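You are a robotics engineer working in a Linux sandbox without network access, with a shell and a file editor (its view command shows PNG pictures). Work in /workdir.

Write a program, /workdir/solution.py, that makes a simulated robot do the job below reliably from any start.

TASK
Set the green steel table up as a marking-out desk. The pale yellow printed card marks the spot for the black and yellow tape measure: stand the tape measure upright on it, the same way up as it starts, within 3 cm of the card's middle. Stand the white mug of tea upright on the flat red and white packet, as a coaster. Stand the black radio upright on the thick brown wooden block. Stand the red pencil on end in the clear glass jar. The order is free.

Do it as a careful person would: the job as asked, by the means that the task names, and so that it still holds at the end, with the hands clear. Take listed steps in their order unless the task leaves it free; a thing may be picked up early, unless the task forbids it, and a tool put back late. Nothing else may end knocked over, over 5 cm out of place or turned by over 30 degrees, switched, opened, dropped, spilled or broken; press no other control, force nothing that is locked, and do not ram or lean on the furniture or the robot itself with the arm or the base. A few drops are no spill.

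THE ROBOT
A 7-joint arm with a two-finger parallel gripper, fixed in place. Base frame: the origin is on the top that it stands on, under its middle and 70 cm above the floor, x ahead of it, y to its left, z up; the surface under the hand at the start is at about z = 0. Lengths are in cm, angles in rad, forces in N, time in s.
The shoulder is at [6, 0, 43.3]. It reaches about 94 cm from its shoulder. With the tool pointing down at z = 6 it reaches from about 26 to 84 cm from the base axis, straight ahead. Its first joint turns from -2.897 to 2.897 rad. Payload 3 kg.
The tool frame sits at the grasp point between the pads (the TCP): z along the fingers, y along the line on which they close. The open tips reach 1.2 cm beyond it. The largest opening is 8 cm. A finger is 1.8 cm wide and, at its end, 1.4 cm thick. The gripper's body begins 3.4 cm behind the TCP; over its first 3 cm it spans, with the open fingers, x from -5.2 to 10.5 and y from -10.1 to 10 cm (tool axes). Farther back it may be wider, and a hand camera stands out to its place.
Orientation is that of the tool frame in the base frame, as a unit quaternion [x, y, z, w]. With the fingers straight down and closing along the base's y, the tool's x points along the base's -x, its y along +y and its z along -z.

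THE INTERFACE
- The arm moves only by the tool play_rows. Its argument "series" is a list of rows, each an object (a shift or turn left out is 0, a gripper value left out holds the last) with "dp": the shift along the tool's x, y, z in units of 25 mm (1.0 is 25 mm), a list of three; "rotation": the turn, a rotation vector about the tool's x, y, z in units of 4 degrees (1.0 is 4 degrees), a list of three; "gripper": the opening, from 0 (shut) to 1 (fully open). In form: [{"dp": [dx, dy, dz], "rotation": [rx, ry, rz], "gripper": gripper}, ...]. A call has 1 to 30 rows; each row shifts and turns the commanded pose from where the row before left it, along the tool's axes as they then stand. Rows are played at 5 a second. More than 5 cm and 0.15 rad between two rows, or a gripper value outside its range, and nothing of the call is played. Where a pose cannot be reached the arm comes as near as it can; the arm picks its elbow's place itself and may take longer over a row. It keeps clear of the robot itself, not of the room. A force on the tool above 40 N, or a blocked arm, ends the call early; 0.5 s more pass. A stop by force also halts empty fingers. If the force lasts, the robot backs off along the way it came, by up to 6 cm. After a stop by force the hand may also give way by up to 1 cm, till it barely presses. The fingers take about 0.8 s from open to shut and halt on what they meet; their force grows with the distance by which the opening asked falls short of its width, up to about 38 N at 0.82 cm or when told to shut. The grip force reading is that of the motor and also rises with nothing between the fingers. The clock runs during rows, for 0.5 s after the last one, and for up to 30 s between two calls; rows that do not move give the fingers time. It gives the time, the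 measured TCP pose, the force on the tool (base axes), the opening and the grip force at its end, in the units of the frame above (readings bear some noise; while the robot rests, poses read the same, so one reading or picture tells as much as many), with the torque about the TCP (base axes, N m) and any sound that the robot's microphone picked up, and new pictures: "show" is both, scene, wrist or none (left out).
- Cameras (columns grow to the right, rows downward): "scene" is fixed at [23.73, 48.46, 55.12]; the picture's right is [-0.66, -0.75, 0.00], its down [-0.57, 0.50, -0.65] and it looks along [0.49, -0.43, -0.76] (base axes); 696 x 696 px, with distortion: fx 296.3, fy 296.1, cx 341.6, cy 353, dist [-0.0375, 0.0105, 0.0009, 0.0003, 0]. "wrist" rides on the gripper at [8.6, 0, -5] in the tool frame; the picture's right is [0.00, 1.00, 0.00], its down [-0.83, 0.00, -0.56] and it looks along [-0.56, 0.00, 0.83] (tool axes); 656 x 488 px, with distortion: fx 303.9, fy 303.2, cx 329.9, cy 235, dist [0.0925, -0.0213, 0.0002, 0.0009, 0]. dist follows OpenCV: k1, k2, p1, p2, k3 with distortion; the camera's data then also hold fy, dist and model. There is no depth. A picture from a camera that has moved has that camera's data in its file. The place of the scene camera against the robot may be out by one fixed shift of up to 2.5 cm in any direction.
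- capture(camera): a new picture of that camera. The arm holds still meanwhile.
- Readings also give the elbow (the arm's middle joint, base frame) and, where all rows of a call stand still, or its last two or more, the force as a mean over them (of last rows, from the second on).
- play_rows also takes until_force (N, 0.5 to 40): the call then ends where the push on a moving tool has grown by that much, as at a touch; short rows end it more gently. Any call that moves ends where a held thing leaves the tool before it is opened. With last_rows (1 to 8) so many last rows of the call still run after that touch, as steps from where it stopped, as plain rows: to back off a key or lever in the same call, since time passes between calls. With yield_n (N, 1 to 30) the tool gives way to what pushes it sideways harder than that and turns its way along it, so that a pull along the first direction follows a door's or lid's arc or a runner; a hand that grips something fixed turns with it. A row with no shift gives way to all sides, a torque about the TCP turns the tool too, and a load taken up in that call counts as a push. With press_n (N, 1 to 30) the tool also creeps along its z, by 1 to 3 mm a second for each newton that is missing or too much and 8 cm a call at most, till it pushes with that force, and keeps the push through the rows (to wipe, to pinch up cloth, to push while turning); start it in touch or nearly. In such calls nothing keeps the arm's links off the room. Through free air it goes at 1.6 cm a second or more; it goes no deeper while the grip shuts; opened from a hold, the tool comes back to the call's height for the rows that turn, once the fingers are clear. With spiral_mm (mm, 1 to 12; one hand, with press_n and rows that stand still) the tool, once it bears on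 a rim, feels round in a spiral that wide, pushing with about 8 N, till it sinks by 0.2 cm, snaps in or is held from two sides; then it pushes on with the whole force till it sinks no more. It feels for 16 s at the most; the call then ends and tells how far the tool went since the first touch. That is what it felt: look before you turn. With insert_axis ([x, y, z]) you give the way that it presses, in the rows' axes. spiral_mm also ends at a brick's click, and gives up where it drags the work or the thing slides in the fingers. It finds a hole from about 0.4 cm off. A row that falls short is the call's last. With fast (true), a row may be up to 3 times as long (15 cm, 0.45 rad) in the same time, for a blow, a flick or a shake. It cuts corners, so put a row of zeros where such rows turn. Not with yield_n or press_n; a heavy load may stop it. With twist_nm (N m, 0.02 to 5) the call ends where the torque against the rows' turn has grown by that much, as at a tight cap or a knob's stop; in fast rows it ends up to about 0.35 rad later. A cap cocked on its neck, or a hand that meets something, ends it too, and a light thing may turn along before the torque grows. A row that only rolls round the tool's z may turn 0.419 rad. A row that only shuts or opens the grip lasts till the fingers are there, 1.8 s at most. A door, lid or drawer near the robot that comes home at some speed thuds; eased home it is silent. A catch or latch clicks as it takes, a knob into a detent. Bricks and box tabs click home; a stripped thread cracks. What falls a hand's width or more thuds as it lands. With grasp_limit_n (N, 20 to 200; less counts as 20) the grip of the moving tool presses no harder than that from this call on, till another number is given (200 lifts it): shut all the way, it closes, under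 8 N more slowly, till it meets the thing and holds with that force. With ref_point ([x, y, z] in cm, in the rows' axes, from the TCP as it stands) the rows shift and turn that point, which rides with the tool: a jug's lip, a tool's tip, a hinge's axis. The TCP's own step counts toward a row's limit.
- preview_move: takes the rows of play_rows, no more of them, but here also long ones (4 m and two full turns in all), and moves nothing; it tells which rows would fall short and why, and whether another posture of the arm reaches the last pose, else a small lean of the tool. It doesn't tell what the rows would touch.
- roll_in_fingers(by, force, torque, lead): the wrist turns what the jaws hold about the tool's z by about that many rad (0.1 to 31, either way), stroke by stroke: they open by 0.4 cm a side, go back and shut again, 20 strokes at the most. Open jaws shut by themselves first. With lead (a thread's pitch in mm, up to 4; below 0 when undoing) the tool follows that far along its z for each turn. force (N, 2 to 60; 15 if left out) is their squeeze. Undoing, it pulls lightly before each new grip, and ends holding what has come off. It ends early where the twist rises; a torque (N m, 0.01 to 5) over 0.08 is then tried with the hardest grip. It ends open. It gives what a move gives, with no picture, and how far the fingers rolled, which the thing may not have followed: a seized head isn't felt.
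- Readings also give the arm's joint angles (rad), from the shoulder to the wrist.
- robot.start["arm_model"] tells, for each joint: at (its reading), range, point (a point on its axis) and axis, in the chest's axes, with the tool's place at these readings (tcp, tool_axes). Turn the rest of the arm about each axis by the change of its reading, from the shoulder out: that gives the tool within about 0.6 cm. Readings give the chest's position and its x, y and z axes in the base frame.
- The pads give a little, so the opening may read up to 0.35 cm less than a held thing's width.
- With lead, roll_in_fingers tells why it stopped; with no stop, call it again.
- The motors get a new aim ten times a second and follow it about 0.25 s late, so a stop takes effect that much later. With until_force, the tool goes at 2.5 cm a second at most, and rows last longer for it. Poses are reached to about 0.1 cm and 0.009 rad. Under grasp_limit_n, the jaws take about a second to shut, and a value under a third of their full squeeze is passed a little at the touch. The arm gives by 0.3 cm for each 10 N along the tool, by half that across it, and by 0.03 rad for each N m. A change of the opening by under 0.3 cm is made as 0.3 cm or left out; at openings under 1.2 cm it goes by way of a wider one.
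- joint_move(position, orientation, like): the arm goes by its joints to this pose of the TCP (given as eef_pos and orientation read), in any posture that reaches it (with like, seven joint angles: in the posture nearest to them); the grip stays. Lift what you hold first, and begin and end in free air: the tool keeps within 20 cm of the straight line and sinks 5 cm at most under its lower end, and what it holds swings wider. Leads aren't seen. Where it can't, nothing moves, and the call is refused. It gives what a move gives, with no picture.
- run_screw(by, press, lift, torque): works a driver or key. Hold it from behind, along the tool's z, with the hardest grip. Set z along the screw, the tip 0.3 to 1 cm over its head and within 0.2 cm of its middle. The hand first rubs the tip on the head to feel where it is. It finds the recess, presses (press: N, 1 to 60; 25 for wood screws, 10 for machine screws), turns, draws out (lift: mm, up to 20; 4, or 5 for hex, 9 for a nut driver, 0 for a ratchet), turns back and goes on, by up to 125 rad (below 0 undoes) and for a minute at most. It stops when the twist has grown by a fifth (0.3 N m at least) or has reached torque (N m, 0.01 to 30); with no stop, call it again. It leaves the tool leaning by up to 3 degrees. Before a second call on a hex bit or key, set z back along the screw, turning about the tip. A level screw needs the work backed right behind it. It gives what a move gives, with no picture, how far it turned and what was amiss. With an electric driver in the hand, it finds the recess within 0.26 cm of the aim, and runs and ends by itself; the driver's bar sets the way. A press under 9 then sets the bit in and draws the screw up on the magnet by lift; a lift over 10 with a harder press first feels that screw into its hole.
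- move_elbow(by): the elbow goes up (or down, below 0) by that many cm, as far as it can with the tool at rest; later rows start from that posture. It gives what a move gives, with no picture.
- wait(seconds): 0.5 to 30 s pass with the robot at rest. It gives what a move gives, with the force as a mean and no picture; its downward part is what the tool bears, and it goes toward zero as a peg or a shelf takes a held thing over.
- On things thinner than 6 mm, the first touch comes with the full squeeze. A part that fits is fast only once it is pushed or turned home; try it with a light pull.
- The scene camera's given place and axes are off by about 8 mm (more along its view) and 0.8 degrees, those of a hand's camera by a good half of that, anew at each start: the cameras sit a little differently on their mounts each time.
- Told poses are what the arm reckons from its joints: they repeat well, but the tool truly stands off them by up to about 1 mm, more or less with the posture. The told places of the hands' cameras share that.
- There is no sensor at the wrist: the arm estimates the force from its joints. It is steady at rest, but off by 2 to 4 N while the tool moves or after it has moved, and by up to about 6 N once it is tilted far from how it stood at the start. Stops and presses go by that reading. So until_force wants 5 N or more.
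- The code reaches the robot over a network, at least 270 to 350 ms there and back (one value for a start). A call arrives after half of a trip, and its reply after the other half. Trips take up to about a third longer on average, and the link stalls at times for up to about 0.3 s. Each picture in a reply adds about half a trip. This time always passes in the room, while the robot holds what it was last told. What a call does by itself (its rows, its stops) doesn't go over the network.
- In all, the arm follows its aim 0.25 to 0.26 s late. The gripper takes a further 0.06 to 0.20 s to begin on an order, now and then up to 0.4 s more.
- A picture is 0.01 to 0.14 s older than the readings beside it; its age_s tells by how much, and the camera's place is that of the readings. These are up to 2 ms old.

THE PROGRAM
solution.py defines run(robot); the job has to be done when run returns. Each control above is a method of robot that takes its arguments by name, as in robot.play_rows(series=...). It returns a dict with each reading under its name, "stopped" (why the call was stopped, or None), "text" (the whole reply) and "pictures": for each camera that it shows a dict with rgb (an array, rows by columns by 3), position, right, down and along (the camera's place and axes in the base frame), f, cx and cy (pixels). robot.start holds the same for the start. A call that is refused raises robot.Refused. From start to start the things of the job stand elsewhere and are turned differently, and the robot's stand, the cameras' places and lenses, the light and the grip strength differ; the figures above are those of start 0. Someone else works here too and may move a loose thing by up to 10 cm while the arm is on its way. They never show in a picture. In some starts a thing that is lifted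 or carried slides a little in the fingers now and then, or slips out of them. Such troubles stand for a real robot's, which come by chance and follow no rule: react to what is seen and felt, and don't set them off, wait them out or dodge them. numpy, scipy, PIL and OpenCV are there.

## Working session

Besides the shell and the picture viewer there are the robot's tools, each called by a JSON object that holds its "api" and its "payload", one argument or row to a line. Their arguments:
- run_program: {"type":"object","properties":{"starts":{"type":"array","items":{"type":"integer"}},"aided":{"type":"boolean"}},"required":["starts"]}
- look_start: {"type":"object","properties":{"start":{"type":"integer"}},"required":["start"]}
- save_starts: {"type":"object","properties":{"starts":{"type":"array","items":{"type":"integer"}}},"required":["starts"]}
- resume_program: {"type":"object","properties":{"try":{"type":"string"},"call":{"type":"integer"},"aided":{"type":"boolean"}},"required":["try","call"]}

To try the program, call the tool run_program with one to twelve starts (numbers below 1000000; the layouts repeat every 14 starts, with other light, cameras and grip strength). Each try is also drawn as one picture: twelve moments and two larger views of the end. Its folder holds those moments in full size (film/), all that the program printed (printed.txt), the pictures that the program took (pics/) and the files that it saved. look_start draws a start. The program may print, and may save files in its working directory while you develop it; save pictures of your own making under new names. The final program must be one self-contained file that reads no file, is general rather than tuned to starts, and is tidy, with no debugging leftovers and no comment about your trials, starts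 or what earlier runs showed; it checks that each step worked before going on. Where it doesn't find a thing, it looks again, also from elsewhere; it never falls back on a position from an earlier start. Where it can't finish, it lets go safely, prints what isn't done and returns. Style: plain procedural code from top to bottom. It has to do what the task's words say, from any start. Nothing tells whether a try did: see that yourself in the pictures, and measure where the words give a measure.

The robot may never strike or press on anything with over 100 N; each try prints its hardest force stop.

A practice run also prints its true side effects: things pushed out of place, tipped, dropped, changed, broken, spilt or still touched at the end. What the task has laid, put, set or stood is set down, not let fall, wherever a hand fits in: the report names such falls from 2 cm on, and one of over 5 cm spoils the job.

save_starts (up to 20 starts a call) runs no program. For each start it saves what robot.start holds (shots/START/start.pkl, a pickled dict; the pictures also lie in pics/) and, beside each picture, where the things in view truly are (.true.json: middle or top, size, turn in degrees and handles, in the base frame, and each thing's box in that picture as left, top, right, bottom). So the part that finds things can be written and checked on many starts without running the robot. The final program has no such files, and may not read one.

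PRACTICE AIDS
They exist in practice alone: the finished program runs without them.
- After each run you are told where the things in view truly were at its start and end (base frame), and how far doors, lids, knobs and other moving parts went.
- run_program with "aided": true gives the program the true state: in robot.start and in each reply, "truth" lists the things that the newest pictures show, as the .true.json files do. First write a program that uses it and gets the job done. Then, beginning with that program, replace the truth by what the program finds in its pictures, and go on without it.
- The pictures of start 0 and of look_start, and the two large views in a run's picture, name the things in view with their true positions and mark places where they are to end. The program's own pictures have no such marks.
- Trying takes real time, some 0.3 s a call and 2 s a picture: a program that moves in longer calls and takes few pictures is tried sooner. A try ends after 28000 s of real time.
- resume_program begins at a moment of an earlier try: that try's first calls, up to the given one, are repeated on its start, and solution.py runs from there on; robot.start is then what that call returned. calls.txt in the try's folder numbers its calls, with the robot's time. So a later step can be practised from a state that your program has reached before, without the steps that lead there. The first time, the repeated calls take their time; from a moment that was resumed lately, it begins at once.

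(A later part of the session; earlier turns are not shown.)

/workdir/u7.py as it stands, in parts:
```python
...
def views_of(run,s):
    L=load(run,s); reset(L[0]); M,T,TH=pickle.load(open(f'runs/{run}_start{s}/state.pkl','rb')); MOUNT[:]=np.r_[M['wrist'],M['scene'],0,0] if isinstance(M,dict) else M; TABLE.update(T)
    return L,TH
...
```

View /workdir/runs/031_start205/film.png

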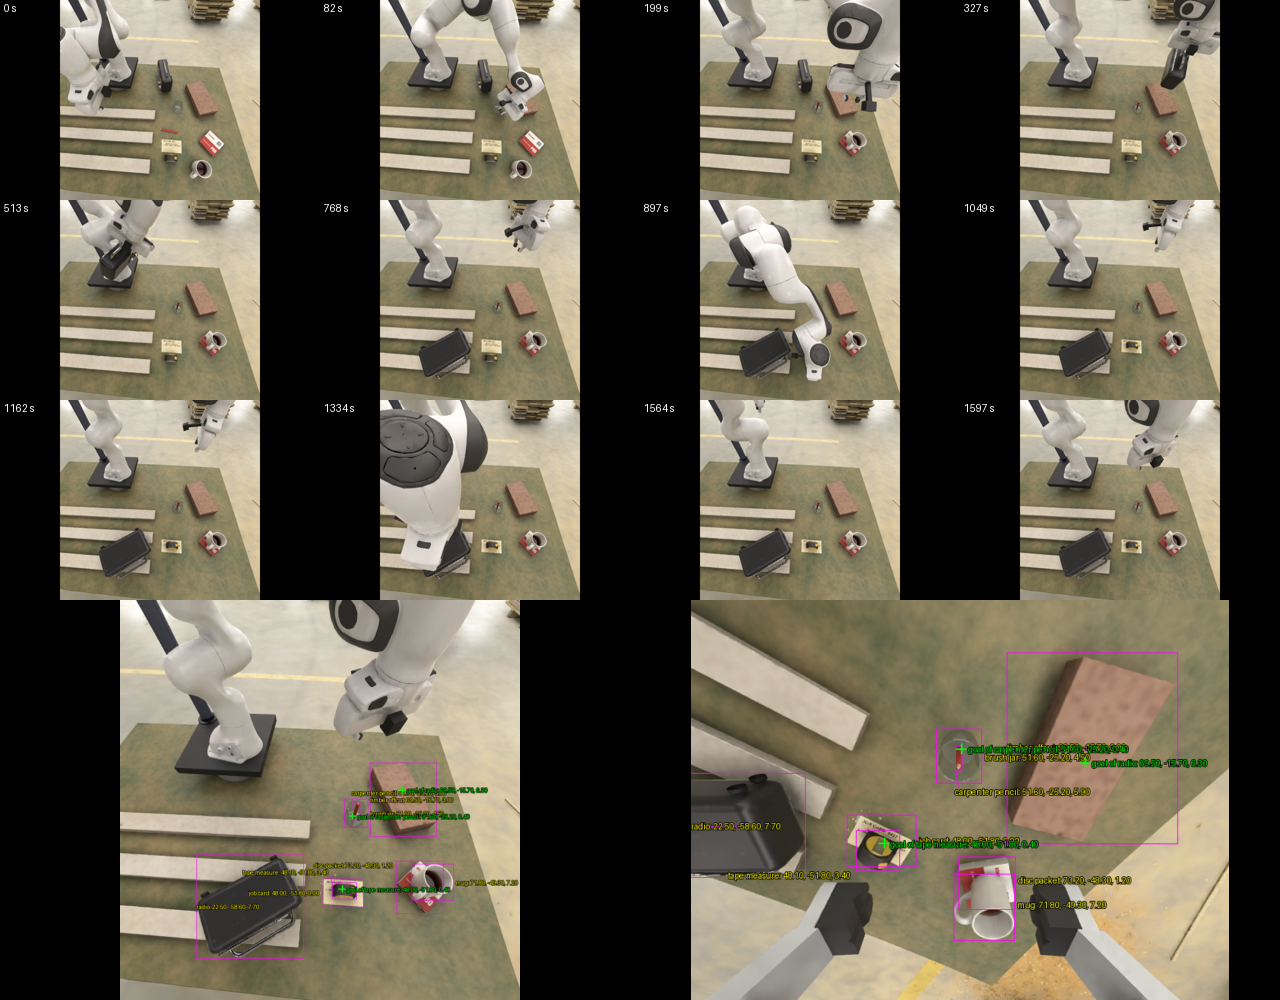

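```bash
cd /workdir && cat > u74.py <<'E'
from u7 import *
import re
L,TH=views_of('031',205)
for r in L:
    if r.get('n') in (85,86): print(r['text'][:700],'\n')
    if r.get('n')==83: cv2.imwrite('v/a.png',r['pictures']['wrist']['rgb'][...,::-1])
# the radio's release in all recent runs
for f in sorted(glob.glob('runs/02[6-9]_start*/dev.txt')+glob.glob('runs/03*_start*/dev.txt')):
    t=open(f).read(); 
    for m in re.finditer(r'CARRY radio->\w+ True dz (\S+)\n(.*)\n(.*)\n(.*)\n',t):
        pre=t[:m.start()]; un=re.findall(r'F \[.*?, .*?, (.*?)\] gap (\S+).*\nPICK radio True',pre)[-1]
        last=re.findall(r'play_ \d+  t\d+ \[.*?, .*?, (.*?)\] F \[.*?, .*?, (.*?)\]',pre)[-1]
        o=[re.search(r'\[.*?, .*?, (.*?)\] F \[.*?, .*?, (.*?)\] gap (\S+)',m[k]) for k in (2,3)]
        u=float(un[0]); z=float(last[0])
        print(f[5:17],'L%-2d'%(int(re.search(r'start(\d+)',f)[1])%14),'gap',un[1],'dz',m[1],'F1 %5.1f'%(float(last[1])-u),'| dz2 %5.2f F2 %5.1f'%(float(o[0][1])-z,float(o[0][2])-u),'| open dz %5.2f F %5.1f'%(float(o[1][1])-z,float(o[1][2])-u),'STOP' if 'stopped' in m[3] else '','CATCH' if 'stopped' in m[4] else '')
E
python3 u74.py
```

```text
t: 256.1
eef_pos: [69.47, -15.76, 22.66]
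orientation: [0.798, -0.603, 0.0, 0.001]
contact_force: [2.0, -2.3, 2.8]
mean force: [1.59, -0.45, 4.76]
torque: [0.27, 0.28, -0.01]
finger_gap: 3.6
grip_force: 0.0
joint angles: [-0.175, 0.576, -0.075, 1.803, 0.058, 0.768, -2.124]
elbow: [29.59, -4.8, 65.32]
joints allow a turn about the tool's z of: [4.712, -2.094]
chest position: [-0.01, -0.01, 43.3]
chest axes: [[1.0, 0.0, 0.0], [0.0, 1.0, 0.0], [0.0, 0.0, 1.0]]
stops so far: 1, the hardest at 40 N
stopped in row 1: the force on the tool passed its limit at 40 N (the readings are from after the stop); the commanded pose is now the measured one 

t: 257.6
eef_pos: [69.55, -15.73, 23.14]
orientation: [0.798, -0.603, 0.0, 0.001]
contact_force: [2.8, -0.5, 0.8]
torque: [0.02, 0.26, 0.01]
finger_gap: 0.53
grip_force: 0.5
joint angles: [-0.175, 0.569, -0.073, 1.799, 0.054, 0.777, -2.122]
elbow: [29.5, -4.79, 65.5]
joints allow a turn about the tool's z of: [4.712, -2.094]
chest position: [-0.01, -0.01, 43.3]
chest axes: [[1.0, 0.0, -0.0001], [0.0, 1.0, 0.0], [0.0001, 0.0, 1.0]]
stops so far: 1, the hardest at 40 N
stopped in row 3: the force on the tool changed by as much as was asked; the commanded pose now lies on the row's line, as far along as the tool got 

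026_start165 L11 gap 0.0 dz 0.11 F1  -5.0 | dz2 -0.38 F2   1.7 | open dz -0.38 F   1.3  
026_start166 L12 gap 1.2 dz 0.25 F1 -10.2 | dz2 -0.17 F2  -9.5 | open dz -0.26 F  -2.3  
026_start167 L13 gap 0.0 dz 0.58 F1  -5.3 | dz2 -0.75 F2   5.0 | open dz -0.76 F   0.0  
026_start168 L0  gap 0.0 dz -0.27 F1   2.2 | dz2 -0.01 F2   2.6 | open dz  0.14 F   4.7  
026_start169 L1  gap 0.0 dz -0.28 F1  -1.3 | dz2 -0.01 F2  -1.1 | open dz -0.01 F   0.6  
026_start170 L2  gap 0.0 dz -0.15 F1   0.9 | dz2  0.00 F2   1.0 | open dz -0.01 F   0.4  
026_start171 L3  gap 0.0 dz -0.27 F1   6.4 | dz2 -0.01 F2   6.8 | open dz  0.15 F   9.2  
026_start172 L4  gap 0.0 dz -0.29 F1  -0.1 | dz2  0.00 F2   0.2 | open dz  0.00 F   0.0  
026_start173 L5  gap 0.0 dz -0.46 F1   9.2 | dz2 -0.02 F2   7.9 | open dz  0.36 F  12.9  CATCH
026_start174 L6  gap 0.0 dz -0.19 F1  -1.4 | dz2  0.02 F2  -2.5 | open dz  0.00 F  -2.6  
026_start175 L7  gap 0.0 dz 0.48 F1  -7.3 | dz2 -0.66 F2   5.4 | open dz -0.58 F   1.3  
026_start176 L8  gap 0.0 dz -0.28 F1  -0.4 | dz2  0.00 F2   0.4 | open dz  0.00 F  -0.1  
027_start177 L9  gap 0.0 dz -0.26 F1   0.3 | dz2  0.00 F2   0.2 | open dz -0.03 F  -1.6  
027_start178 L10 gap 0.0 dz -0.26 F1  -0.1 | dz2  0.00 F2  -0.5 | open dz  0.01 F  -0.9  
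027_start179 L11 gap 0.0 dz 0.12 F1  -1.6 | dz2 -0.33 F2   2.5 | open dz -0.33 F   0.8  
027_start180 L12 gap 1.19 dz 0.37 F1 -10.0 | dz2 -0.27 F2 -11.7 | open dz -0.16 F  -1.3  
027_start181 L13 gap 0.0 dz 0.43 F1  -7.5 | dz2 -0.70 F2   6.1 | open dz -0.69 F  -1.2  
027_start182 L0  gap 0.0 dz -0.36 F1   4.4 | dz2 -0.01 F2   6.3 | open dz  0.15 F   9.7  
027_start183 L1  gap 0.0 dz -0.26 F1   1.5 | dz2 -0.01 F2   1.4 | open dz  0.00 F   1.2  
027_start184 L2  gap 0.0 dz -0.25 F1   1.0 | dz2  0.00 F2   0.3 | open dz  0.00 F  -0.1  
027_start185 L3  gap 0.0 dz -0.17 F1   4.2 | dz2 -0.26 F2   7.8 | open dz -0.09 F  11.6  
027_start186 L4  gap 0.0 dz -0.28 F1   2.2 | dz2  0.01 F2  -0.2 | open dz  0.00 F   0.4  
027_start187 L5  gap 0.0 dz -0.33 F1   7.3 | dz2 -0.15 F2  10.2 | open dz  0.19 F  15.0  CATCH
027_start188 L6  gap 0.0 dz -0.30 F1   0.6 | dz2  0.00 F2   0.9 | open dz  0.00 F   0.3  
028_start178 L10 gap 0.0 dz -0.25 F1   1.2 | dz2  0.00 F2   0.6 | open dz  0.00 F   0.1  
028_start181 L13 gap 0.0 dz 0.53 F1  -5.2 | dz2 -0.82 F2   3.4 | open dz -0.82 F  -1.1  
028_start189 L7  gap 0.0 dz 0.20 F1  -2.7 | dz2 -0.54 F2   9.8 | open dz -0.31 F   6.8  
028_start190 L8  gap 0.0 dz -0.26 F1  -0.9 | dz2  0.00 F2  -0.6 | open dz  0.00 F  -1.7  
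028_start191 L9  gap 0.0 dz -0.22 F1   1.0 | dz2  0.00 F2  -0.3 | open dz  0.00 F  -0.3  
028_start192 L10 gap 0.0 dz -0.30 F1  -2.8 | dz2  0.00 F2  -1.8 | open dz  0.00 F  -2.3  
028_start193 L11 gap 0.0 dz 0.15 F1  -1.3 | dz2 -0.37 F2   2.2 | open dz -0.36 F   1.1  
028_start194 L12 gap 1.1 dz -0.10 F1  -6.8 | dz2 -0.33 F2  -0.5 | open dz  0.02 F   7.1  
029_start0/d L0  gap 0.0 dz -0.12 F1   2.5 | dz2 -0.25 F2   5.3 | open dz -0.09 F   7.6  
029_start1/d L1  gap 0.0 dz -0.23 F1   0.9 | dz2  0.00 F2  -0.1 | open dz  0.00 F  -0.7  
029_start10/ L10 gap 0.0 dz -0.31 F1  -0.6 | dz2  0.01 F2  -0.5 | open dz  0.00 F  -0.3  
029_start13/ L13 gap 0.0 dz 0.64 F1  -6.0 | dz2 -0.80 F2   3.9 | open dz -0.88 F   3.3  
030_start10/ L10 gap 0.0 dz -0.30 F1  -0.1 | dz2  0.00 F2  -0.4 | open dz -0.01 F   0.7  
030_start13/ L13 gap 0.0 dz 0.58 F1  -6.3 | dz2 -0.73 F2   5.4 | open dz -0.73 F   0.1  
030_start2/d L2  gap 0.0 dz -0.25 F1   2.1 | dz2  0.00 F2   1.4 | open dz  0.01 F   1.1  
030_start7/d L7  gap 0.0 dz 0.27 F1  -1.8 | dz2 -0.57 F2   8.8 | open dz -0.47 F   6.1  
031_start195 L13 gap 0.0 dz 0.79 F1  -5.7 | dz2 -1.02 F2  -0.8 | open dz -1.03 F  -2.1  
031_start196 L0  gap 0.0 dz -0.16 F1   0.8 | dz2 -0.23 F2   3.9 | open dz -0.08 F   5.4  
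031_start197 L1  gap 0.0 dz -0.21 F1   1.3 | dz2 -0.01 F2   0.9 | open dz -0.01 F   0.4  
031_start198 L2  gap 0.0 dz -0.38 F1  -0.1 | dz2  0.01 F2  -0.5 | open dz  0.01 F  -0.9  
031_start199 L3  gap 0.0 dz -0.36 F1   7.7 | dz2  0.00 F2   8.0 | open dz  0.13 F  11.0  
031_start200 L4  gap 0.0 dz -0.25 F1   0.5 | dz2  0.01 F2   0.8 | open dz  0.00 F   0.2  
031_start201 L5  gap 1.06 dz -0.47 F1  -2.0 | dz2 -0.01 F2  -0.7 | open dz  0.31 F   2.6  CATCH
031_start202 L6  gap 0.0 dz -0.25 F1  -0.3 | dz2  0.00 F2   1.1 | open dz  0.00 F   0.6  
031_start203 L7  gap 0.0 dz 0.44 F1   2.5 | dz2 -0.63 F2   2.0 | open dz -0.65 F   6.6  
031_start204 L8  gap 0.0 dz -0.30 F1  -1.7 | dz2  0.00 F2  -0.6 | open dz  0.00 F  -0.9  
031_start205 L9  gap 0.0 dz -0.32 F1   2.2 | dz2 -0.03 F2   2.6 | open dz -0.02 F   2.4 STOP CATCH
031_start206 L10 gap 0.0 dz -0.25 F1  -0.6 | dz2  0.00 F2  -0.4 | open dz  0.01 F  -1.1  
```

View /workdir/v/a.png

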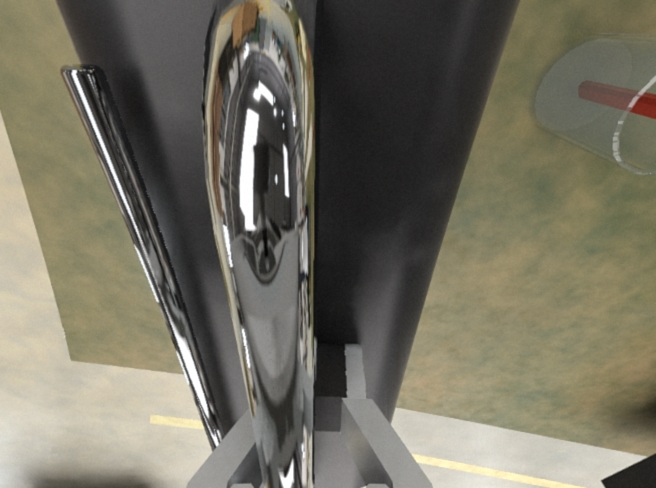

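```bash
cd /workdir; ls; ls src; cat src/50_move.py
```

```text
build.sh
cal.py
colours.pkl
data.py
devlib.py
ds
ex.py
fix2.npy
geo.py
lib.py
meas.py
mk.sh
mont.py
mounts.pkl
o0.txt
o1.txt
o2.txt
pics
rep.py
runs
shots
solution.py
src
src_v1
src_v2
src_v3
src_v4
src_v5
src_v6
start0
t1.py
t10.py
t11.py
t12.py
t13.py
t14.py
t15.py
t16.py
t17.py
t18.py
t19.py
t2.py
t3.py
t4.py
t5.py
t6.py
t7.py
t8.py
t9.py
tab.py
tplan.py
u1.py
u10.py
u11.py
u12.py
u13.py
u14.py
u15.py
u16.py
u17.py
u18.py
u19.py
u2.py
u20.py
u21.py
u22.py
u23.py
u24.py
u25.py
u26.py
u27.py
u28.py
u29.py
u3.pkl
u3.py
u30.py
u31.py
u32.py
u33.py
u34.py
u35.py
u4.py
u40.py
u41.py
u42.py
u43.py
u44.py
u45.py
u46.py
u47.py
u48.py
u49.py
u5.py
u50.py
u51.py
u52.py
u53.py
u54.py
u55.py
u56.py
u57.py
u58.py
u59.py
u6.py
u60.py
u61.py
u62.py
u63.py
u64.py
u65.py
u66.py
u67.py
u68.py
u69.py
u7.py
u70.py
u71.py
u72.py
u73.py
u74.py
u8.py
u9.py
v
00_head.py
10_geometry.py
20_camera.py
25_shapes.py
27_track.py
30_arm.py
40_plan.py
50_move.py
60_look.py
70_job.py
aided_main.py
dev_log.py
x_hop.py
x_main.py
x_rel.py
x_slide.py
# ---------------------------------------------------------------------------
# Moving
# ---------------------------------------------------------------------------

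NOW = {}


def tool_pose(reply):
    pose = shift(*reply["eef_pos"])
    pose[:3, :3] = Rotation.from_quat(reply["orientation"]).as_matrix()
    return pose


def take_note(reply, aim):
    """Keeps a reply and the pose from which the next rows start; true if the tool is where it was sent."""
    tool = tool_pose(reply)
    arrived = not reply["stopped"] and near(tool, aim, 1.0, 0.08)
    NOW.update(reply=reply, tool=tool, aim=aim if arrived else tool)
    return arrived


def rows_through(poses, start):
    rows = []
    for before, pose in zip([start, *poses], poses):
        rows.append({"dp": ((pose[:3, 3] - before[:3, 3]) @ before[:3, :3] / 2.5).tolist(),
                     "rotation": (np.degrees(rotation_between(before, pose)) / 4).tolist()})
    return rows


def play(robot, poses, gap=None, **options):
    """Moves the tool through the poses; true if it came to the last one without a stop."""
    rows = rows_through(poses, NOW["aim"])
    if gap is not None:
        rows[0]["gripper"] = float(np.clip(gap / 8, 0, 1))
    try:
        reply = robot.play_rows(series=rows, **options)
    except robot.Refused:
        return False
    return take_note(reply, poses[-1])


def eased(path, speed):
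    """Pieces of a path, given as a function of its share, each beginning and ending at rest."""
    poses = path(np.linspace(0, 1, 9))
    length = np.linalg.norm(np.diff(poses[:, :3, 3], axis=0), axis=1).max() * 8
    angle = np.linalg.norm(rotation_between(poses[:-1], poses[1:]), axis=1).max() * 8
    rows = 1.6 * max(length, 33 * angle) / (0.2 * speed)
    count = int(rows // 27) + 1
    steps = np.arange(1, int(rows / count) + 3) / (int(rows / count) + 2)
    return [path((piece + (1 - np.cos(np.pi * steps)) / 2) / count) for piece in range(count)]


def straight(corners, speed):
    return [piece for a, b in zip(corners, corners[1:]) if not np.allclose(a, b, atol=0.003)
            for piece in eased(lambda shares: line(a, b, shares), speed)]


def travel(robot, pieces, gap=None, **options):
    """Plays the pieces of a way in few calls; true if the tool came to its end."""
    calls = []
    for piece in pieces:
        if not calls or len(calls[-1]) + len(piece) > 30:
            calls.append([])
        calls[-1] += list(piece)
    return all(play(robot, poses, gap, **options) for poses in calls)


def go(robot, corners, speed=22.0, gap=None, **options):
    return travel(robot, straight([NOW["aim"], *corners], speed), gap, **options)


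def in_reach(robot, poses):
    """Asks the robot whether it can pass through the poses from where it is."""
    try:
        return "short" not in robot.preview_move(series=rows_through(poses, NOW["aim"]))["text"]
    except robot.Refused:
        return False


def jump(robot, pose, splits=2):
    """Goes by the joints to a pose high over the table, with the elbow up; in stages if need be."""
    joints = inverse(pose[None])[0]
    try:
        reply = robot.joint_move(position=pose[:3, 3].tolist(), like=joints[0].tolist(),
                                 orientation=Rotation.from_matrix(pose[:3, :3]).as_quat().tolist())
    except robot.Refused:
        halfway = station(forward((joints + NOW["reply"]["joint angles"]) / 2)[0][0])
        return splits > 0 and jump(robot, halfway, splits - 1) and jump(robot, pose, splits - 1)
    return take_note(reply, pose)


def rise(robot):
    """Takes the empty hand up to its station."""
    return NOW["tool"][2, 3] > STATION_HEIGHT - 3 or go(robot, way_out(NOW["aim"])[1:])


def feel_down(robot, depth, force):
    """Lowers the tool gently by at most depth; true if it met something."""
    count = min(30, int(np.ceil(depth / 0.15)))
    play(robot, line(NOW["aim"], raised(NOW["aim"], -depth), np.arange(1, count + 1) / count), until_force=force)
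    return bool(NOW["reply"]["stopped"])


def set_gap(robot, gap):
    play(robot, [NOW["aim"]] * 3, gap)
    return NOW["reply"]["finger_gap"]
```

```bash
cd /workdir; cat src/70_job.py
```

```text
# ---------------------------------------------------------------------------
# The jobs
# ---------------------------------------------------------------------------

HELD_GAP = {"mug": (0.25, 1.9), "tape": (2.6, 3.7), "pencil": (0.6, 1.6), "radio": (0.6, 1.6)}
MOST_TRIES = 12
HOP = 1.2
BALKED = []


def whole_way(plan):
    """Poses from over the thing to its goal, few enough for one preview."""
    low = swing(plan, np.linspace(0, plan["step"], 9), plan["low"]) if plan["step"] else []
    high = swing(plan, np.linspace(plan["step"], 1, 9), plan["lift"])
    return [*way_out(plan["start"])[-2::-1], *low, *high, plan["place"]]


def choose_plan(robot, plans):
    """Takes the hand to the station of the best plan that the robot can follow, and gives that plan."""
    for _ in range(6):
        plans = [plan for plan in plans if not any(near(plan["start"], pose, 0.5, 0.05) for pose in BALKED)]
        if not plans or not rise(robot):
            break
        if jump(robot, way_out(plans[0]["start"])[-1]):
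            for plan in [plan for plan in plans if plan["grasp"] is plans[0]["grasp"]][:3]:
                if in_reach(robot, whole_way(plan)):
                    return plan
        BALKED.append(plans[0]["start"])
    return None


def is_pinched(name):
    return NOW["reply"]["finger_gap"] > HELD_GAP[name][0]


def is_pressed(plan):
    return plan["name"] == "pencil" and not plan["lift"]


def pick_up(robot, plan, slack):
    """Comes down on the thing, watching whether it stays where it was, and grips it; true if it is in the fingers."""
    name, before = plan["name"], dict(THINGS)
    arrived = go(robot, way_out(plan["start"])[3:1:-1], gap=0.0 if is_pressed(plan) else OPENING[name])
    for corner in (1, 0, None):
        if not arrived:
            BALKED.append(plan["start"])
            return False
        look(robot, name)
        if name not in SURE or name in moved(before, 1.2) or moved(before, slack):
            return False
        if corner is not None:
            pose = way_out(THINGS[name] @ plan["grasp"])[corner]
            arrived = go(robot, [raised(pose, 0.8 * is_pressed(plan))], 6, until_force=12)
    if is_pressed(plan):
        return go(robot, [THINGS[name] @ plan["grasp"]], 0.6)
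    NOW["unladen"] = NOW["reply"]["contact_force"][2]
    if set_gap(robot, 0.0) < HELD_GAP[name][1] and (is_pinched(name) or name == "radio"):
        return True
    set_gap(robot, OPENING[name])
    SURE.discard(name)
    return False


def still_held(robot, plan):
    """Whether the thing is still in the hand; shut fingers may bear the radio, which weight or sight then shows."""
    name = plan["name"]
    pose = NOW["tool"] @ np.linalg.inv(plan["grasp"])
    held = is_pinched(name) or is_pressed(plan) or name == "radio" and (
        NOW["unladen"] - NOW["reply"]["contact_force"][2] > 6
        or fit(name, pose, take_views(robot, "wrist"), {})[1] > 0.5)
    if held:
        THINGS[name] = pose
    return held


def is_there(target, slack):
    return target in (None, "card", *SURE) or slack > 2


def is_unchanged(robot, plan, slack):
    """Looks round with the thing in the hand; true if its target is there and nothing else has moved."""
    before = dict(THINGS)
    look(robot, plan["target"], held=plan["name"])
    return not moved(before, slack) - {plan["name"]} and is_there(plan["target"], slack)


def carry_along(robot, plan, begin, end, height, climb=0.0):
    """Takes the held thing along a part of its way, climbing by so much to the height; true if it is still held."""
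    def way(shares):
        return swing(plan, begin + shares * (end - begin), height - climb * (1 - shares))

    first = way(np.zeros(1))
    guard = {"until_force": 8} if first[0, 2, 3] < NOW["aim"][2, 3] - 0.2 else {}
    return (go(robot, first, 6, **guard) and still_held(robot, plan)
            and travel(robot, eased(way, 12 if height else 4)) and still_held(robot, plan))


def has_slid(robot, plan, depth, level):
    """Dips the thing toward that level, which it meets only if it has slid in the fingers; notes its new hold."""
    name = plan["name"]
    if not (is_pinched(name) and feel_down(robot, depth, 7)):
        return False
    pose = NOW["tool"] @ np.linalg.inv(plan["grasp"])
    THINGS[name] = raised(pose, level - apply(pose, SURFACE[name])[:, 2].min())
    plan["grasp"] = np.linalg.inv(THINGS[name]) @ NOW["tool"]
    plan["place"] = plan["goal"] @ plan["grasp"]
    return True


def can_stay(plan):
    """Whether a thing that has slid can stand on what it touches, till it is gripped anew."""
    pose = THINGS[plan["name"]]
    return plan["name"] != "pencil" and (pose[2, 3] < 0.5 or near(pose, plan["goal"], 4.2, np.pi))


def set_down(robot, plan, offset, slack):
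    """Lowers the thing onto its goal, shifted by the offset; true if it rests there and the target has stayed."""
    name, target, before = plan["name"], plan["target"], dict(THINGS)
    place, over = offset @ plan["place"], offset @ NOW["aim"]
    if not go(robot, [over, raised(place, min(HEADROOM + 0.2, over[2, 3] - place[2, 3]))], 8, until_force=8):
        return False
    if not (feel_down(robot, NOW["aim"][2, 3] - place[2, 3] + HEADROOM, 7) and (name == "radio" or is_pinched(name))):
        SURE.discard(target)
        return False
    THINGS[name] = offset @ plan["goal"]
    look(robot, target, held=name)
    return target not in moved(before, 1.5) and (target != "jar" or is_there(target, slack))


def carry(robot, plan, slack):
    """Takes the held thing to its goal, checking the grip and the target on the way; true once it can be let go."""
    name, target, step, before = plan["name"], plan["target"], plan["step"], dict(THINGS)
    plan["start"] = NOW["aim"]
    in_sight = [share for share, pose in zip(SHARES, swing(plan, SHARES, plan["low"])) if target and share <= step
                and sight_from(pose, target, {**THINGS, name: pose @ np.linalg.inv(plan["grasp"])}) > 0.5]
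    halts = sorted({0.0, *in_sight[-1:], step})
    for begin, end in zip(halts, halts[1:]):
        if not (carry_along(robot, plan, begin, end, plan["low"]) and is_unchanged(robot, plan, slack)):
            return False
    if not plan["lift"]:
        return True
    if target and step and has_slid(robot, plan, LOW - 0.7, plan["low"] - LOW):
        plan["target"] = None
        return can_stay(plan)
    # What can slide far down in the fingers crosses in rising hops, so that it drags nothing along if it does.
    hops = bool(target) and name in ("mug", "tape")
    halts = np.linspace(step, 1, 2 + hops * int(plan["length"] * (1 - step) / 4))
    for begin, end in zip(halts, halts[1:]):
        if begin > step and has_slid(robot, plan, HOP, plan["lift"] - HEADROOM) and can_stay(plan):
            return True
        if not carry_along(robot, plan, begin, end, plan["lift"], hops * HOP):
            return False
    return is_unchanged(robot, plan, slack) and set_down(
        robot, plan, shift(*(THINGS[target] - before[target])[:3, 3]) if target else np.eye(4), slack)


def lower(robot, plan):
    """Lowers the held thing just where it is, till it rests on something."""
    for _ in range(12):
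        if NOW["aim"][2, 3] < plan["grasp"][2, 3] or feel_down(robot, 4.5, 7):
            return


def let_go(robot, name):
    """Opens the fingers round a thing that rests on something and draws back, anew and a little aside if they catch."""
    if name == "radio":
        # Pads that still bear some of its weight would drag its bar along.
        feel_down(robot, 1.2, 11)
    rest = NOW["aim"]
    set_gap(robot, OPENING[name])
    for aside in (1.0, -1.0, 1.8, -1.8, 0.0):
        if go(robot, way_out(NOW["aim"])[1:2], 6, until_force=7):
            return
        feel_down(robot, NOW["aim"][2, 3] - rest[2, 3] + 0.4, 15)
        go(robot, [shift(*aside * rest[:2, 1], NOW["aim"][2, 3] - rest[2, 3]) @ rest], 3, until_force=15)


def plan_anew(plan, origin, onward):
    """A new way for the thing in the hand: on to its target if that is safe, else down onto a clear spot."""
    name, target = plan["name"], plan["target"]
    here = [dict(plan, start=NOW["aim"], joints=np.array(NOW["reply"]["joint angles"]), cost=0.0)]
    plans = plan_carry(here, THINGS, target) if onward and target in SURE else []
    if not plans:
        plans = plan_carry(here, THINGS, None, [(origin, 4.0), *free_spots(name, THINGS, (0.0,))], not plan["lift"])
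    return plans[0] if plans else None


def do_job(robot, name, tries):
    """One try at a job: it ends with an empty hand, and with a look at where the thing now is."""
    target = TARGET[name]
    if not (find(robot, target) and find(robot, name)) or in_place(name):
        return
    plan = choose_plan(robot, plan_job(name, THINGS)) or choose_plan(robot, plan_detour(name, THINGS))
    slack = 1.2 if tries < 5 else 3.0
    if plan is None:
        SURE.discard(name)
    if plan is None or not pick_up(robot, plan, slack):
        return
    origin, rests = THINGS[name], carry(robot, plan, slack)
    for again in range(4):
        new = not rests and still_held(robot, plan) and plan_anew(plan, origin, again < 2)
        if not new:
            break
        plan, rests = new, carry(robot, new, slack)
    if rests:
        let_go(robot, name)
    else:
        held = name == "radio" or not plan["lift"] or still_held(robot, plan)
        THINGS[name] = grounded(NOW["tool"] @ np.linalg.inv(plan["grasp"]))
        if held:
            lower(robot, plan)
            let_go(robot, name)
    FACING.pop(name, None)
    SURE.clear()
    if find(robot, name) and name == "tape":
        SURE.discard(target)
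        find(robot, target)


def run(robot):
    for memory in (NOW, THINGS, SURE, FACING, BALKED):
        memory.clear()
    load_arm(robot.start)
    take_note(robot.start, tool_pose(robot.start))
    survey(robot)
    tries = dict.fromkeys(TARGET, 0)
    while True:
        todo = tuple(name for name in TARGET if name in THINGS and TARGET[name] in THINGS and tries[name] < MOST_TRIES)
        if all(in_place(name) for name in todo):
            todo = tuple(name for name in todo if find(robot, TARGET[name]) and find(robot, name))
        todo = tuple(name for name in todo if not in_place(name))
        if not todo:
            break
        name = min(plan_order(todo, THINGS, {})[1], key=lambda name: tries[name] // 6)
        tries[name] += 1
        do_job(robot, name, tries[name])
    rise(robot)
    for name, target in TARGET.items():
        if not (name in SURE and in_place(name)):
            print(f"Not done: the {name} is not seen standing in its place at the {target}.")
```

```bash
cd /workdir; cat src/00_head.py src/27_track.py src/60_look.py
```

```text
"""Sets a table up as a marking-out desk: radio on block, mug on packet, tape measure on card, pencil in jar."""

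from itertools import combinations, product

import cv2
import numpy as np
from scipy.optimize import least_squares
from scipy.spatial.transform import Rotation
# ---------------------------------------------------------------------------
# Keeping track of things
# ---------------------------------------------------------------------------

THINGS = {}
SURE = set()
FACING = {}
TIMBER = 2.8

# The packet's red band looks much like the pencil, and the end of a plank like the card.
STRICT = {"pencil": 0.8, "card": 1.15}


def evidence(view, free, image, points):
    """An image's values at points of the room, and zero where they are out of sight."""
    pixels, depth = project(projection(view), points)
    return pixel_values(image, pixels) * pixel_values(free, pixels) * (depth > 2)


def settle(name, pose, views):
    """Notes a thing's place, the mug turned to where its handle is seen and the pencil with its bare tip at +x."""
    if name in ("mug", "pencil"):
        count = 120 if name == "mug" else 2
        turned = np.array([pose @ turn(z=2 * np.pi * k / count) for k in range(count)])
        score = 0.6 * FACING.get(name, np.zeros(count))
        for view in views:
            free = unhidden(view, name, THINGS, pose[2, 3])
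            if name == "pencil":
                pale = np.clip(view["colour"] @ np.float32([1, 1, 0]) - 0.25, 0, 0.3) * (likeness(view, name) < -0.9)
                tips = apply(turned, lattice((5.6, 5.9, 6.2), (-0.15, 0.15), (0.4,)))
                score += evidence(view, free, pale, tips).sum(1)
            else:
                paint(free, projection(view), apply(pose, BODY["mug"]), 0, 1)
                handle = apply(turned, np.vstack([MUG_HANDLE + (0, side, 0) for side in (-0.45, 0.45)]))
                beyond = apply(turned, (MUG_HANDLE - (4, 0, 5.4)) * 1.6 + (4, 0, 5.4))
                seen = (evidence(view, free, likeness(view, name), handle).sum(1)
                        - evidence(view, free, np.maximum(likeness(view, name), 0), beyond).sum(1))
                score += sum(np.roll(seen, k) * (3 - abs(k)) for k in range(-2, 3))
        pose, FACING[name] = turned[np.argmax(score)], np.roll(score, -np.argmax(score))
    THINGS[name] = pose
    SURE.add(name)


def level_under(name, pose, things):
    """The height of what lies under the thing's middle."""
    spot = np.array([pose[0, 3], pose[1, 3], 1.0])
    return max([TOP[other] for other in ("block", "packet") if name in TARGET and other in things
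                and solid_distance(spot, SOLIDS[other], things[other]) < 0], default=0.0)


def standing_pencil(views):
    """The pencil's pose if the views show it standing in the jar, else None."""
    lows, highs = (apply(THINGS["jar"], lattice(*[np.arange(-size, size + 0.1, 0.6)] * 2, (z,)))
                   for size, z in ((2.4, 0.4), (4.2, 11.2)))
    lows, highs = np.repeat(lows, len(highs), 0), np.tile(highs, (len(lows), 1))
    points = lows[:, None] + np.linspace(0.1, 0.95, 9)[:, None] * (highs - lows)[:, None]
    score = np.zeros(len(points))
    for view in views:
        red = np.maximum(likeness(view, "pencil"), 0)
        score += evidence(view, unhidden(view, "pencil", THINGS, 0.0), red, points).mean(1)
    best = np.argmax(score)
    if score[best] < 0.55:
        return None
    way = (highs[best] - lows[best]) / np.linalg.norm(highs[best] - lows[best])
    axis = np.cross((1, 0, 0), way)
    return shift(*lows[best] + 5.5 * way) @ turn(*axis / np.linalg.norm(axis) * np.arccos(way[0])) @ shift(z=-0.4)


def is_standing(name):
    return name == "pencil" and abs(THINGS[name][2, 0]) > 0.7


def locate(name, views, within=None, least=0.62):
    """Seeks the thing all over the table, or within that distance of its last place; true if it is found."""
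    pose = standing_pencil(views) if name == "pencil" and "jar" in THINGS else None
    if pose is not None:
        THINGS[name] = pose
        SURE.update((name, "jar"))
        return True
    for level in (0.0, TOP["packet"], TOP["block"]) if name in TARGET else (0.0,):
        fits = [fit(name, pose, views, THINGS) for pose in candidates(name, views, THINGS, level, within)
                if level_under(name, pose, THINGS) == level and not (name in FAINT and is_taken(name, pose))]
        fits = [(agreed * sight / (sight + 0.5), pose) for pose, agreed, sight in fits
                if agreed > max(least, STRICT.get(name, 0.0)) and sight > 0.55]
        if fits:
            pose = max(fits, key=lambda found: found[0])[1]
            if name not in THINGS or not near(pose, THINGS[name], 1.0, 0.2):
                FACING.pop(name, None)
            settle(name, pose, views)
            return True
    return False


def track(name, views, closely=True):
    """Checks the thing against new views, seeks it nearby if they disagree, and notes whether its place is sure."""
    if name == "jar" and in_place("pencil"):
        name = "pencil"
    if name not in THINGS or is_standing(name):
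        if closely:
            SURE.discard(name)
            locate(name, views)
        return
    pose, agreed, sight = fit(name, THINGS[name], views, THINGS)
    if sight < (0.25 if closely else 0.6):
        return
    stays = near(pose, THINGS[name], 1.0, 0.2)
    if not closely and any(in_place(job) for job in TARGET if name in (job, TARGET[job])):
        # Stacked things blur into each other from afar: such a view only confirms them, or calls for a closer one.
        (SURE.add if stays and agreed > 0.52 else SURE.discard)(name)
        return
    if not (stays and agreed > (0.9 if closely else 0.7)) and locate(name, views, 18.0, max(0.62, agreed + 0.08)):
        return
    if agreed > 0.52:
        SURE.add(name)
        if closely or not stays:
            settle(name, pose, views)
    elif agreed < 0.27 or closely and name != "jar":
        SURE.discard(name)


def moved(before, slack):
    """The things that are now seen farther than the slack from where they were."""
    return {name for name in THINGS if name not in before or not near(before[name], THINGS[name], slack, slack / 5)}


def in_place(name):
    """Whether the thing, where it was last seen, stands well on its target."""
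    if name not in THINGS or TARGET[name] not in THINGS:
        return False
    local = np.linalg.inv(THINGS[TARGET[name]]) @ THINGS[name]
    if name == "pencil":
        return is_standing(name) and np.linalg.norm(local[:3, 3] - (0, 0, 5.7)) < 3.2
    if abs(local[2, 3] - TOP[TARGET[name]]) > 0.5:
        return False
    if name == "radio":
        return (np.abs(apply(local, lattice((-11, 11), (-3.3, 3.3), (0,)))[:, :2]) < (14, 7)).all()
    return np.linalg.norm(local[:2, 3]) < 2.2


def map_clutter(views):
    """Notes how far each cell of the map is from the loose timber that lies on the table."""
    pale, seen = 0.0, 1e-3
    for view in views:
        free = unhidden(view, None, THINGS, -1.0)
        weight = from_above(view, free, TIMBER - 0.5, 2) * sharpness(view, 2) ** 2
        pale = pale + weight * from_above(view, (view["colour"][..., 0] > 0.24).astype(np.float32), TIMBER - 0.5, 2)
        seen = seen + weight
    pale = ((pale > 0.5 * seen) & (table_cells(-3) > 0)).astype(np.uint8)
    timber = pale & cv2.dilate(cv2.morphologyEx(pale, cv2.MORPH_OPEN, np.ones((7, 7))), np.ones((7, 7)))
    TABLE["clutter"] = 2 * CELL * cv2.distanceTransform(1 - timber, cv2.DIST_L2, 5)


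def is_taken(name, pose):
    """Whether timber or another thing stands where the card or the jar seems to be."""
    allowed = ("pencil", "card", "tape" if name == "card" else "jar")
    return room_distance(raised(pose, 1.0)[:3, 3], THINGS, allowed) < 2.3


def clutter_distance(points):
    cells = np.round((points[..., :2] - CORNER) / (2 * CELL)).astype(int).clip(0, np.array(TABLE["clutter"].shape) - 1)
    return np.hypot(TABLE["clutter"][cells[..., 0], cells[..., 1]], np.maximum(points[..., 2] - TIMBER, 0))
# ---------------------------------------------------------------------------
# Looking round
# ---------------------------------------------------------------------------

def take_views(robot, show="both"):
    play(robot, [NOW["aim"]], show=show)
    views = {camera: read_view(camera, NOW["reply"]) for camera in NOW["reply"].get("pictures") or ()}
    NOW["view"] = views.get("wrist", NOW.get("view"))
    return list(views.values())


def look(robot, focus, show="both", held=None):
    """Takes pictures and follows all things in them, the one in focus closely; gives the views."""
    views = take_views(robot, show)
    for name in [name for name in THINGS if name not in (focus, held)]:
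        track(name, views, closely=False)
    if focus:
        track(focus, views)
    return views


def sight_from(tool, name, things):
    """The share of the thing's outline that the hand camera would show with the tool at this pose."""
    last = NOW["view"]
    view = dict(last, pose=tool @ np.linalg.inv(last["tool"]) @ last["pose"])
    points, _ = outline(projection(view), apply(things[name], BODY[name]))
    free = unhidden(view, name, things, things[name][2, 3])
    return evidence(view, free, free, points[None]).sum() / 64 if len(points) else 0.0


def lookouts(name, place, count):
    """Poses high over the table from which the hand camera would see the thing at that place, from different sides."""
    poses = np.array([shift(*place[:2, 3]) @ turn(z=azimuth(place) + yaw) @ shift(-back) @ DOWN @ turn(y=0.2)
                      for yaw, back in product(degrees(-120, 120, 30), (3, 20))])
    poses = station(poses)
    joints, reached = inverse(poses)
    eyes = apply(poses, [(8.6, 0, -5)])[:, 0]
    cost = (strain(joints) + np.linalg.norm(eyes - place[:3, 3], axis=1) / 15
            + 0.2 * np.abs(joints - NOW["reply"]["joint angles"]).max(1)
            - 5 * np.array([sight_from(pose, name, {**THINGS, name: place}) for pose in poses]))
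    chosen = []
    for i in np.argsort(cost):
        if reached[i] and len(chosen) < count and all(np.linalg.norm(eyes[i] - eyes[k]) > 16 for k in chosen):
            chosen.append(i)
    return poses[chosen]


def on_table(point, margin):
    return cv2.pointPolygonTest(TABLE["outline"].astype(np.float32), (float(point[0]), float(point[1])), True) > margin


def find(robot, name):
    """Makes sure where a thing is: looks at its last place from several sides, then all over the table."""
    last = THINGS.get(name, shift(55))
    spots = [shift(*spot) for spot in lattice(np.arange(5, 100, 27), np.arange(-81, 82, 27), (0,))
             if on_table(spot, -8) and 22 < radius(shift(*spot)) < 98]
    spots.sort(key=lambda spot: np.linalg.norm(spot[:2, 3] - last[:2, 3]))
    views = []
    for place, count in [(last, 3)] * (name in THINGS) + [(spot, 1) for spot in spots]:
        for pose in lookouts(name, place, count) if name not in SURE else ():
            if name not in SURE and rise(robot) and jump(robot, pose):
                views = views[-3:] + look(robot, name, "wrist" if views else "both")
                if name not in SURE:
                    locate(name, views)
    return name in SURE


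def survey(robot):
    """Sweeps the hand camera over the table, corrects the cameras' mounts, and finds the things and the clutter."""
    TABLE.update(wrist=GREEN_PAINT, scene=GREEN_PAINT, clutter=np.full((1, 1), 50.0),
                 outline=NOW["tool"][:2, 3] + ring(18, 0, 8)[:, :2])
    MOUNT[:] = 0.0
    views = []
    for camera in ("wrist", "scene"):
        views.append(read_view(camera, robot.start))
        outline_table(views)
    NOW["view"] = views[0]
    go(robot, [raised(NOW["aim"], max(0.0, STATION_HEIGHT - NOW["aim"][2, 3]))], gap=8.0)
    bearings = [shift(*ARM["shoulder"][:2]) @ turn(z=angle) for angle in degrees(-72, 96, 24)]
    for count in range(len(bearings)):
        ahead = [k for k, bearing in enumerate(bearings)
                 if any(on_table(point, -6) for point in apply(bearing, lattice((45, 60, 75), (0,), (0,))))]
        if not ahead:
            break
        side = 1 if count % 2 else -1
        pose = bearings.pop(ahead[0]) @ shift(42, 0, 48) @ turn(z=0.5 * side) @ DOWN @ turn(y=0.17 + 0.13 * side)
        if jump(robot, pose):
            views += take_views(robot, "both" if count == 0 or len(ahead) == 1 else "wrist")
            outline_table(views)
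    calibrate(views)
    outline_table(views)
    for name in BODY:
        locate(name, views)
    for name in BODY:
        find(robot, name)
    map_clutter(views)
```

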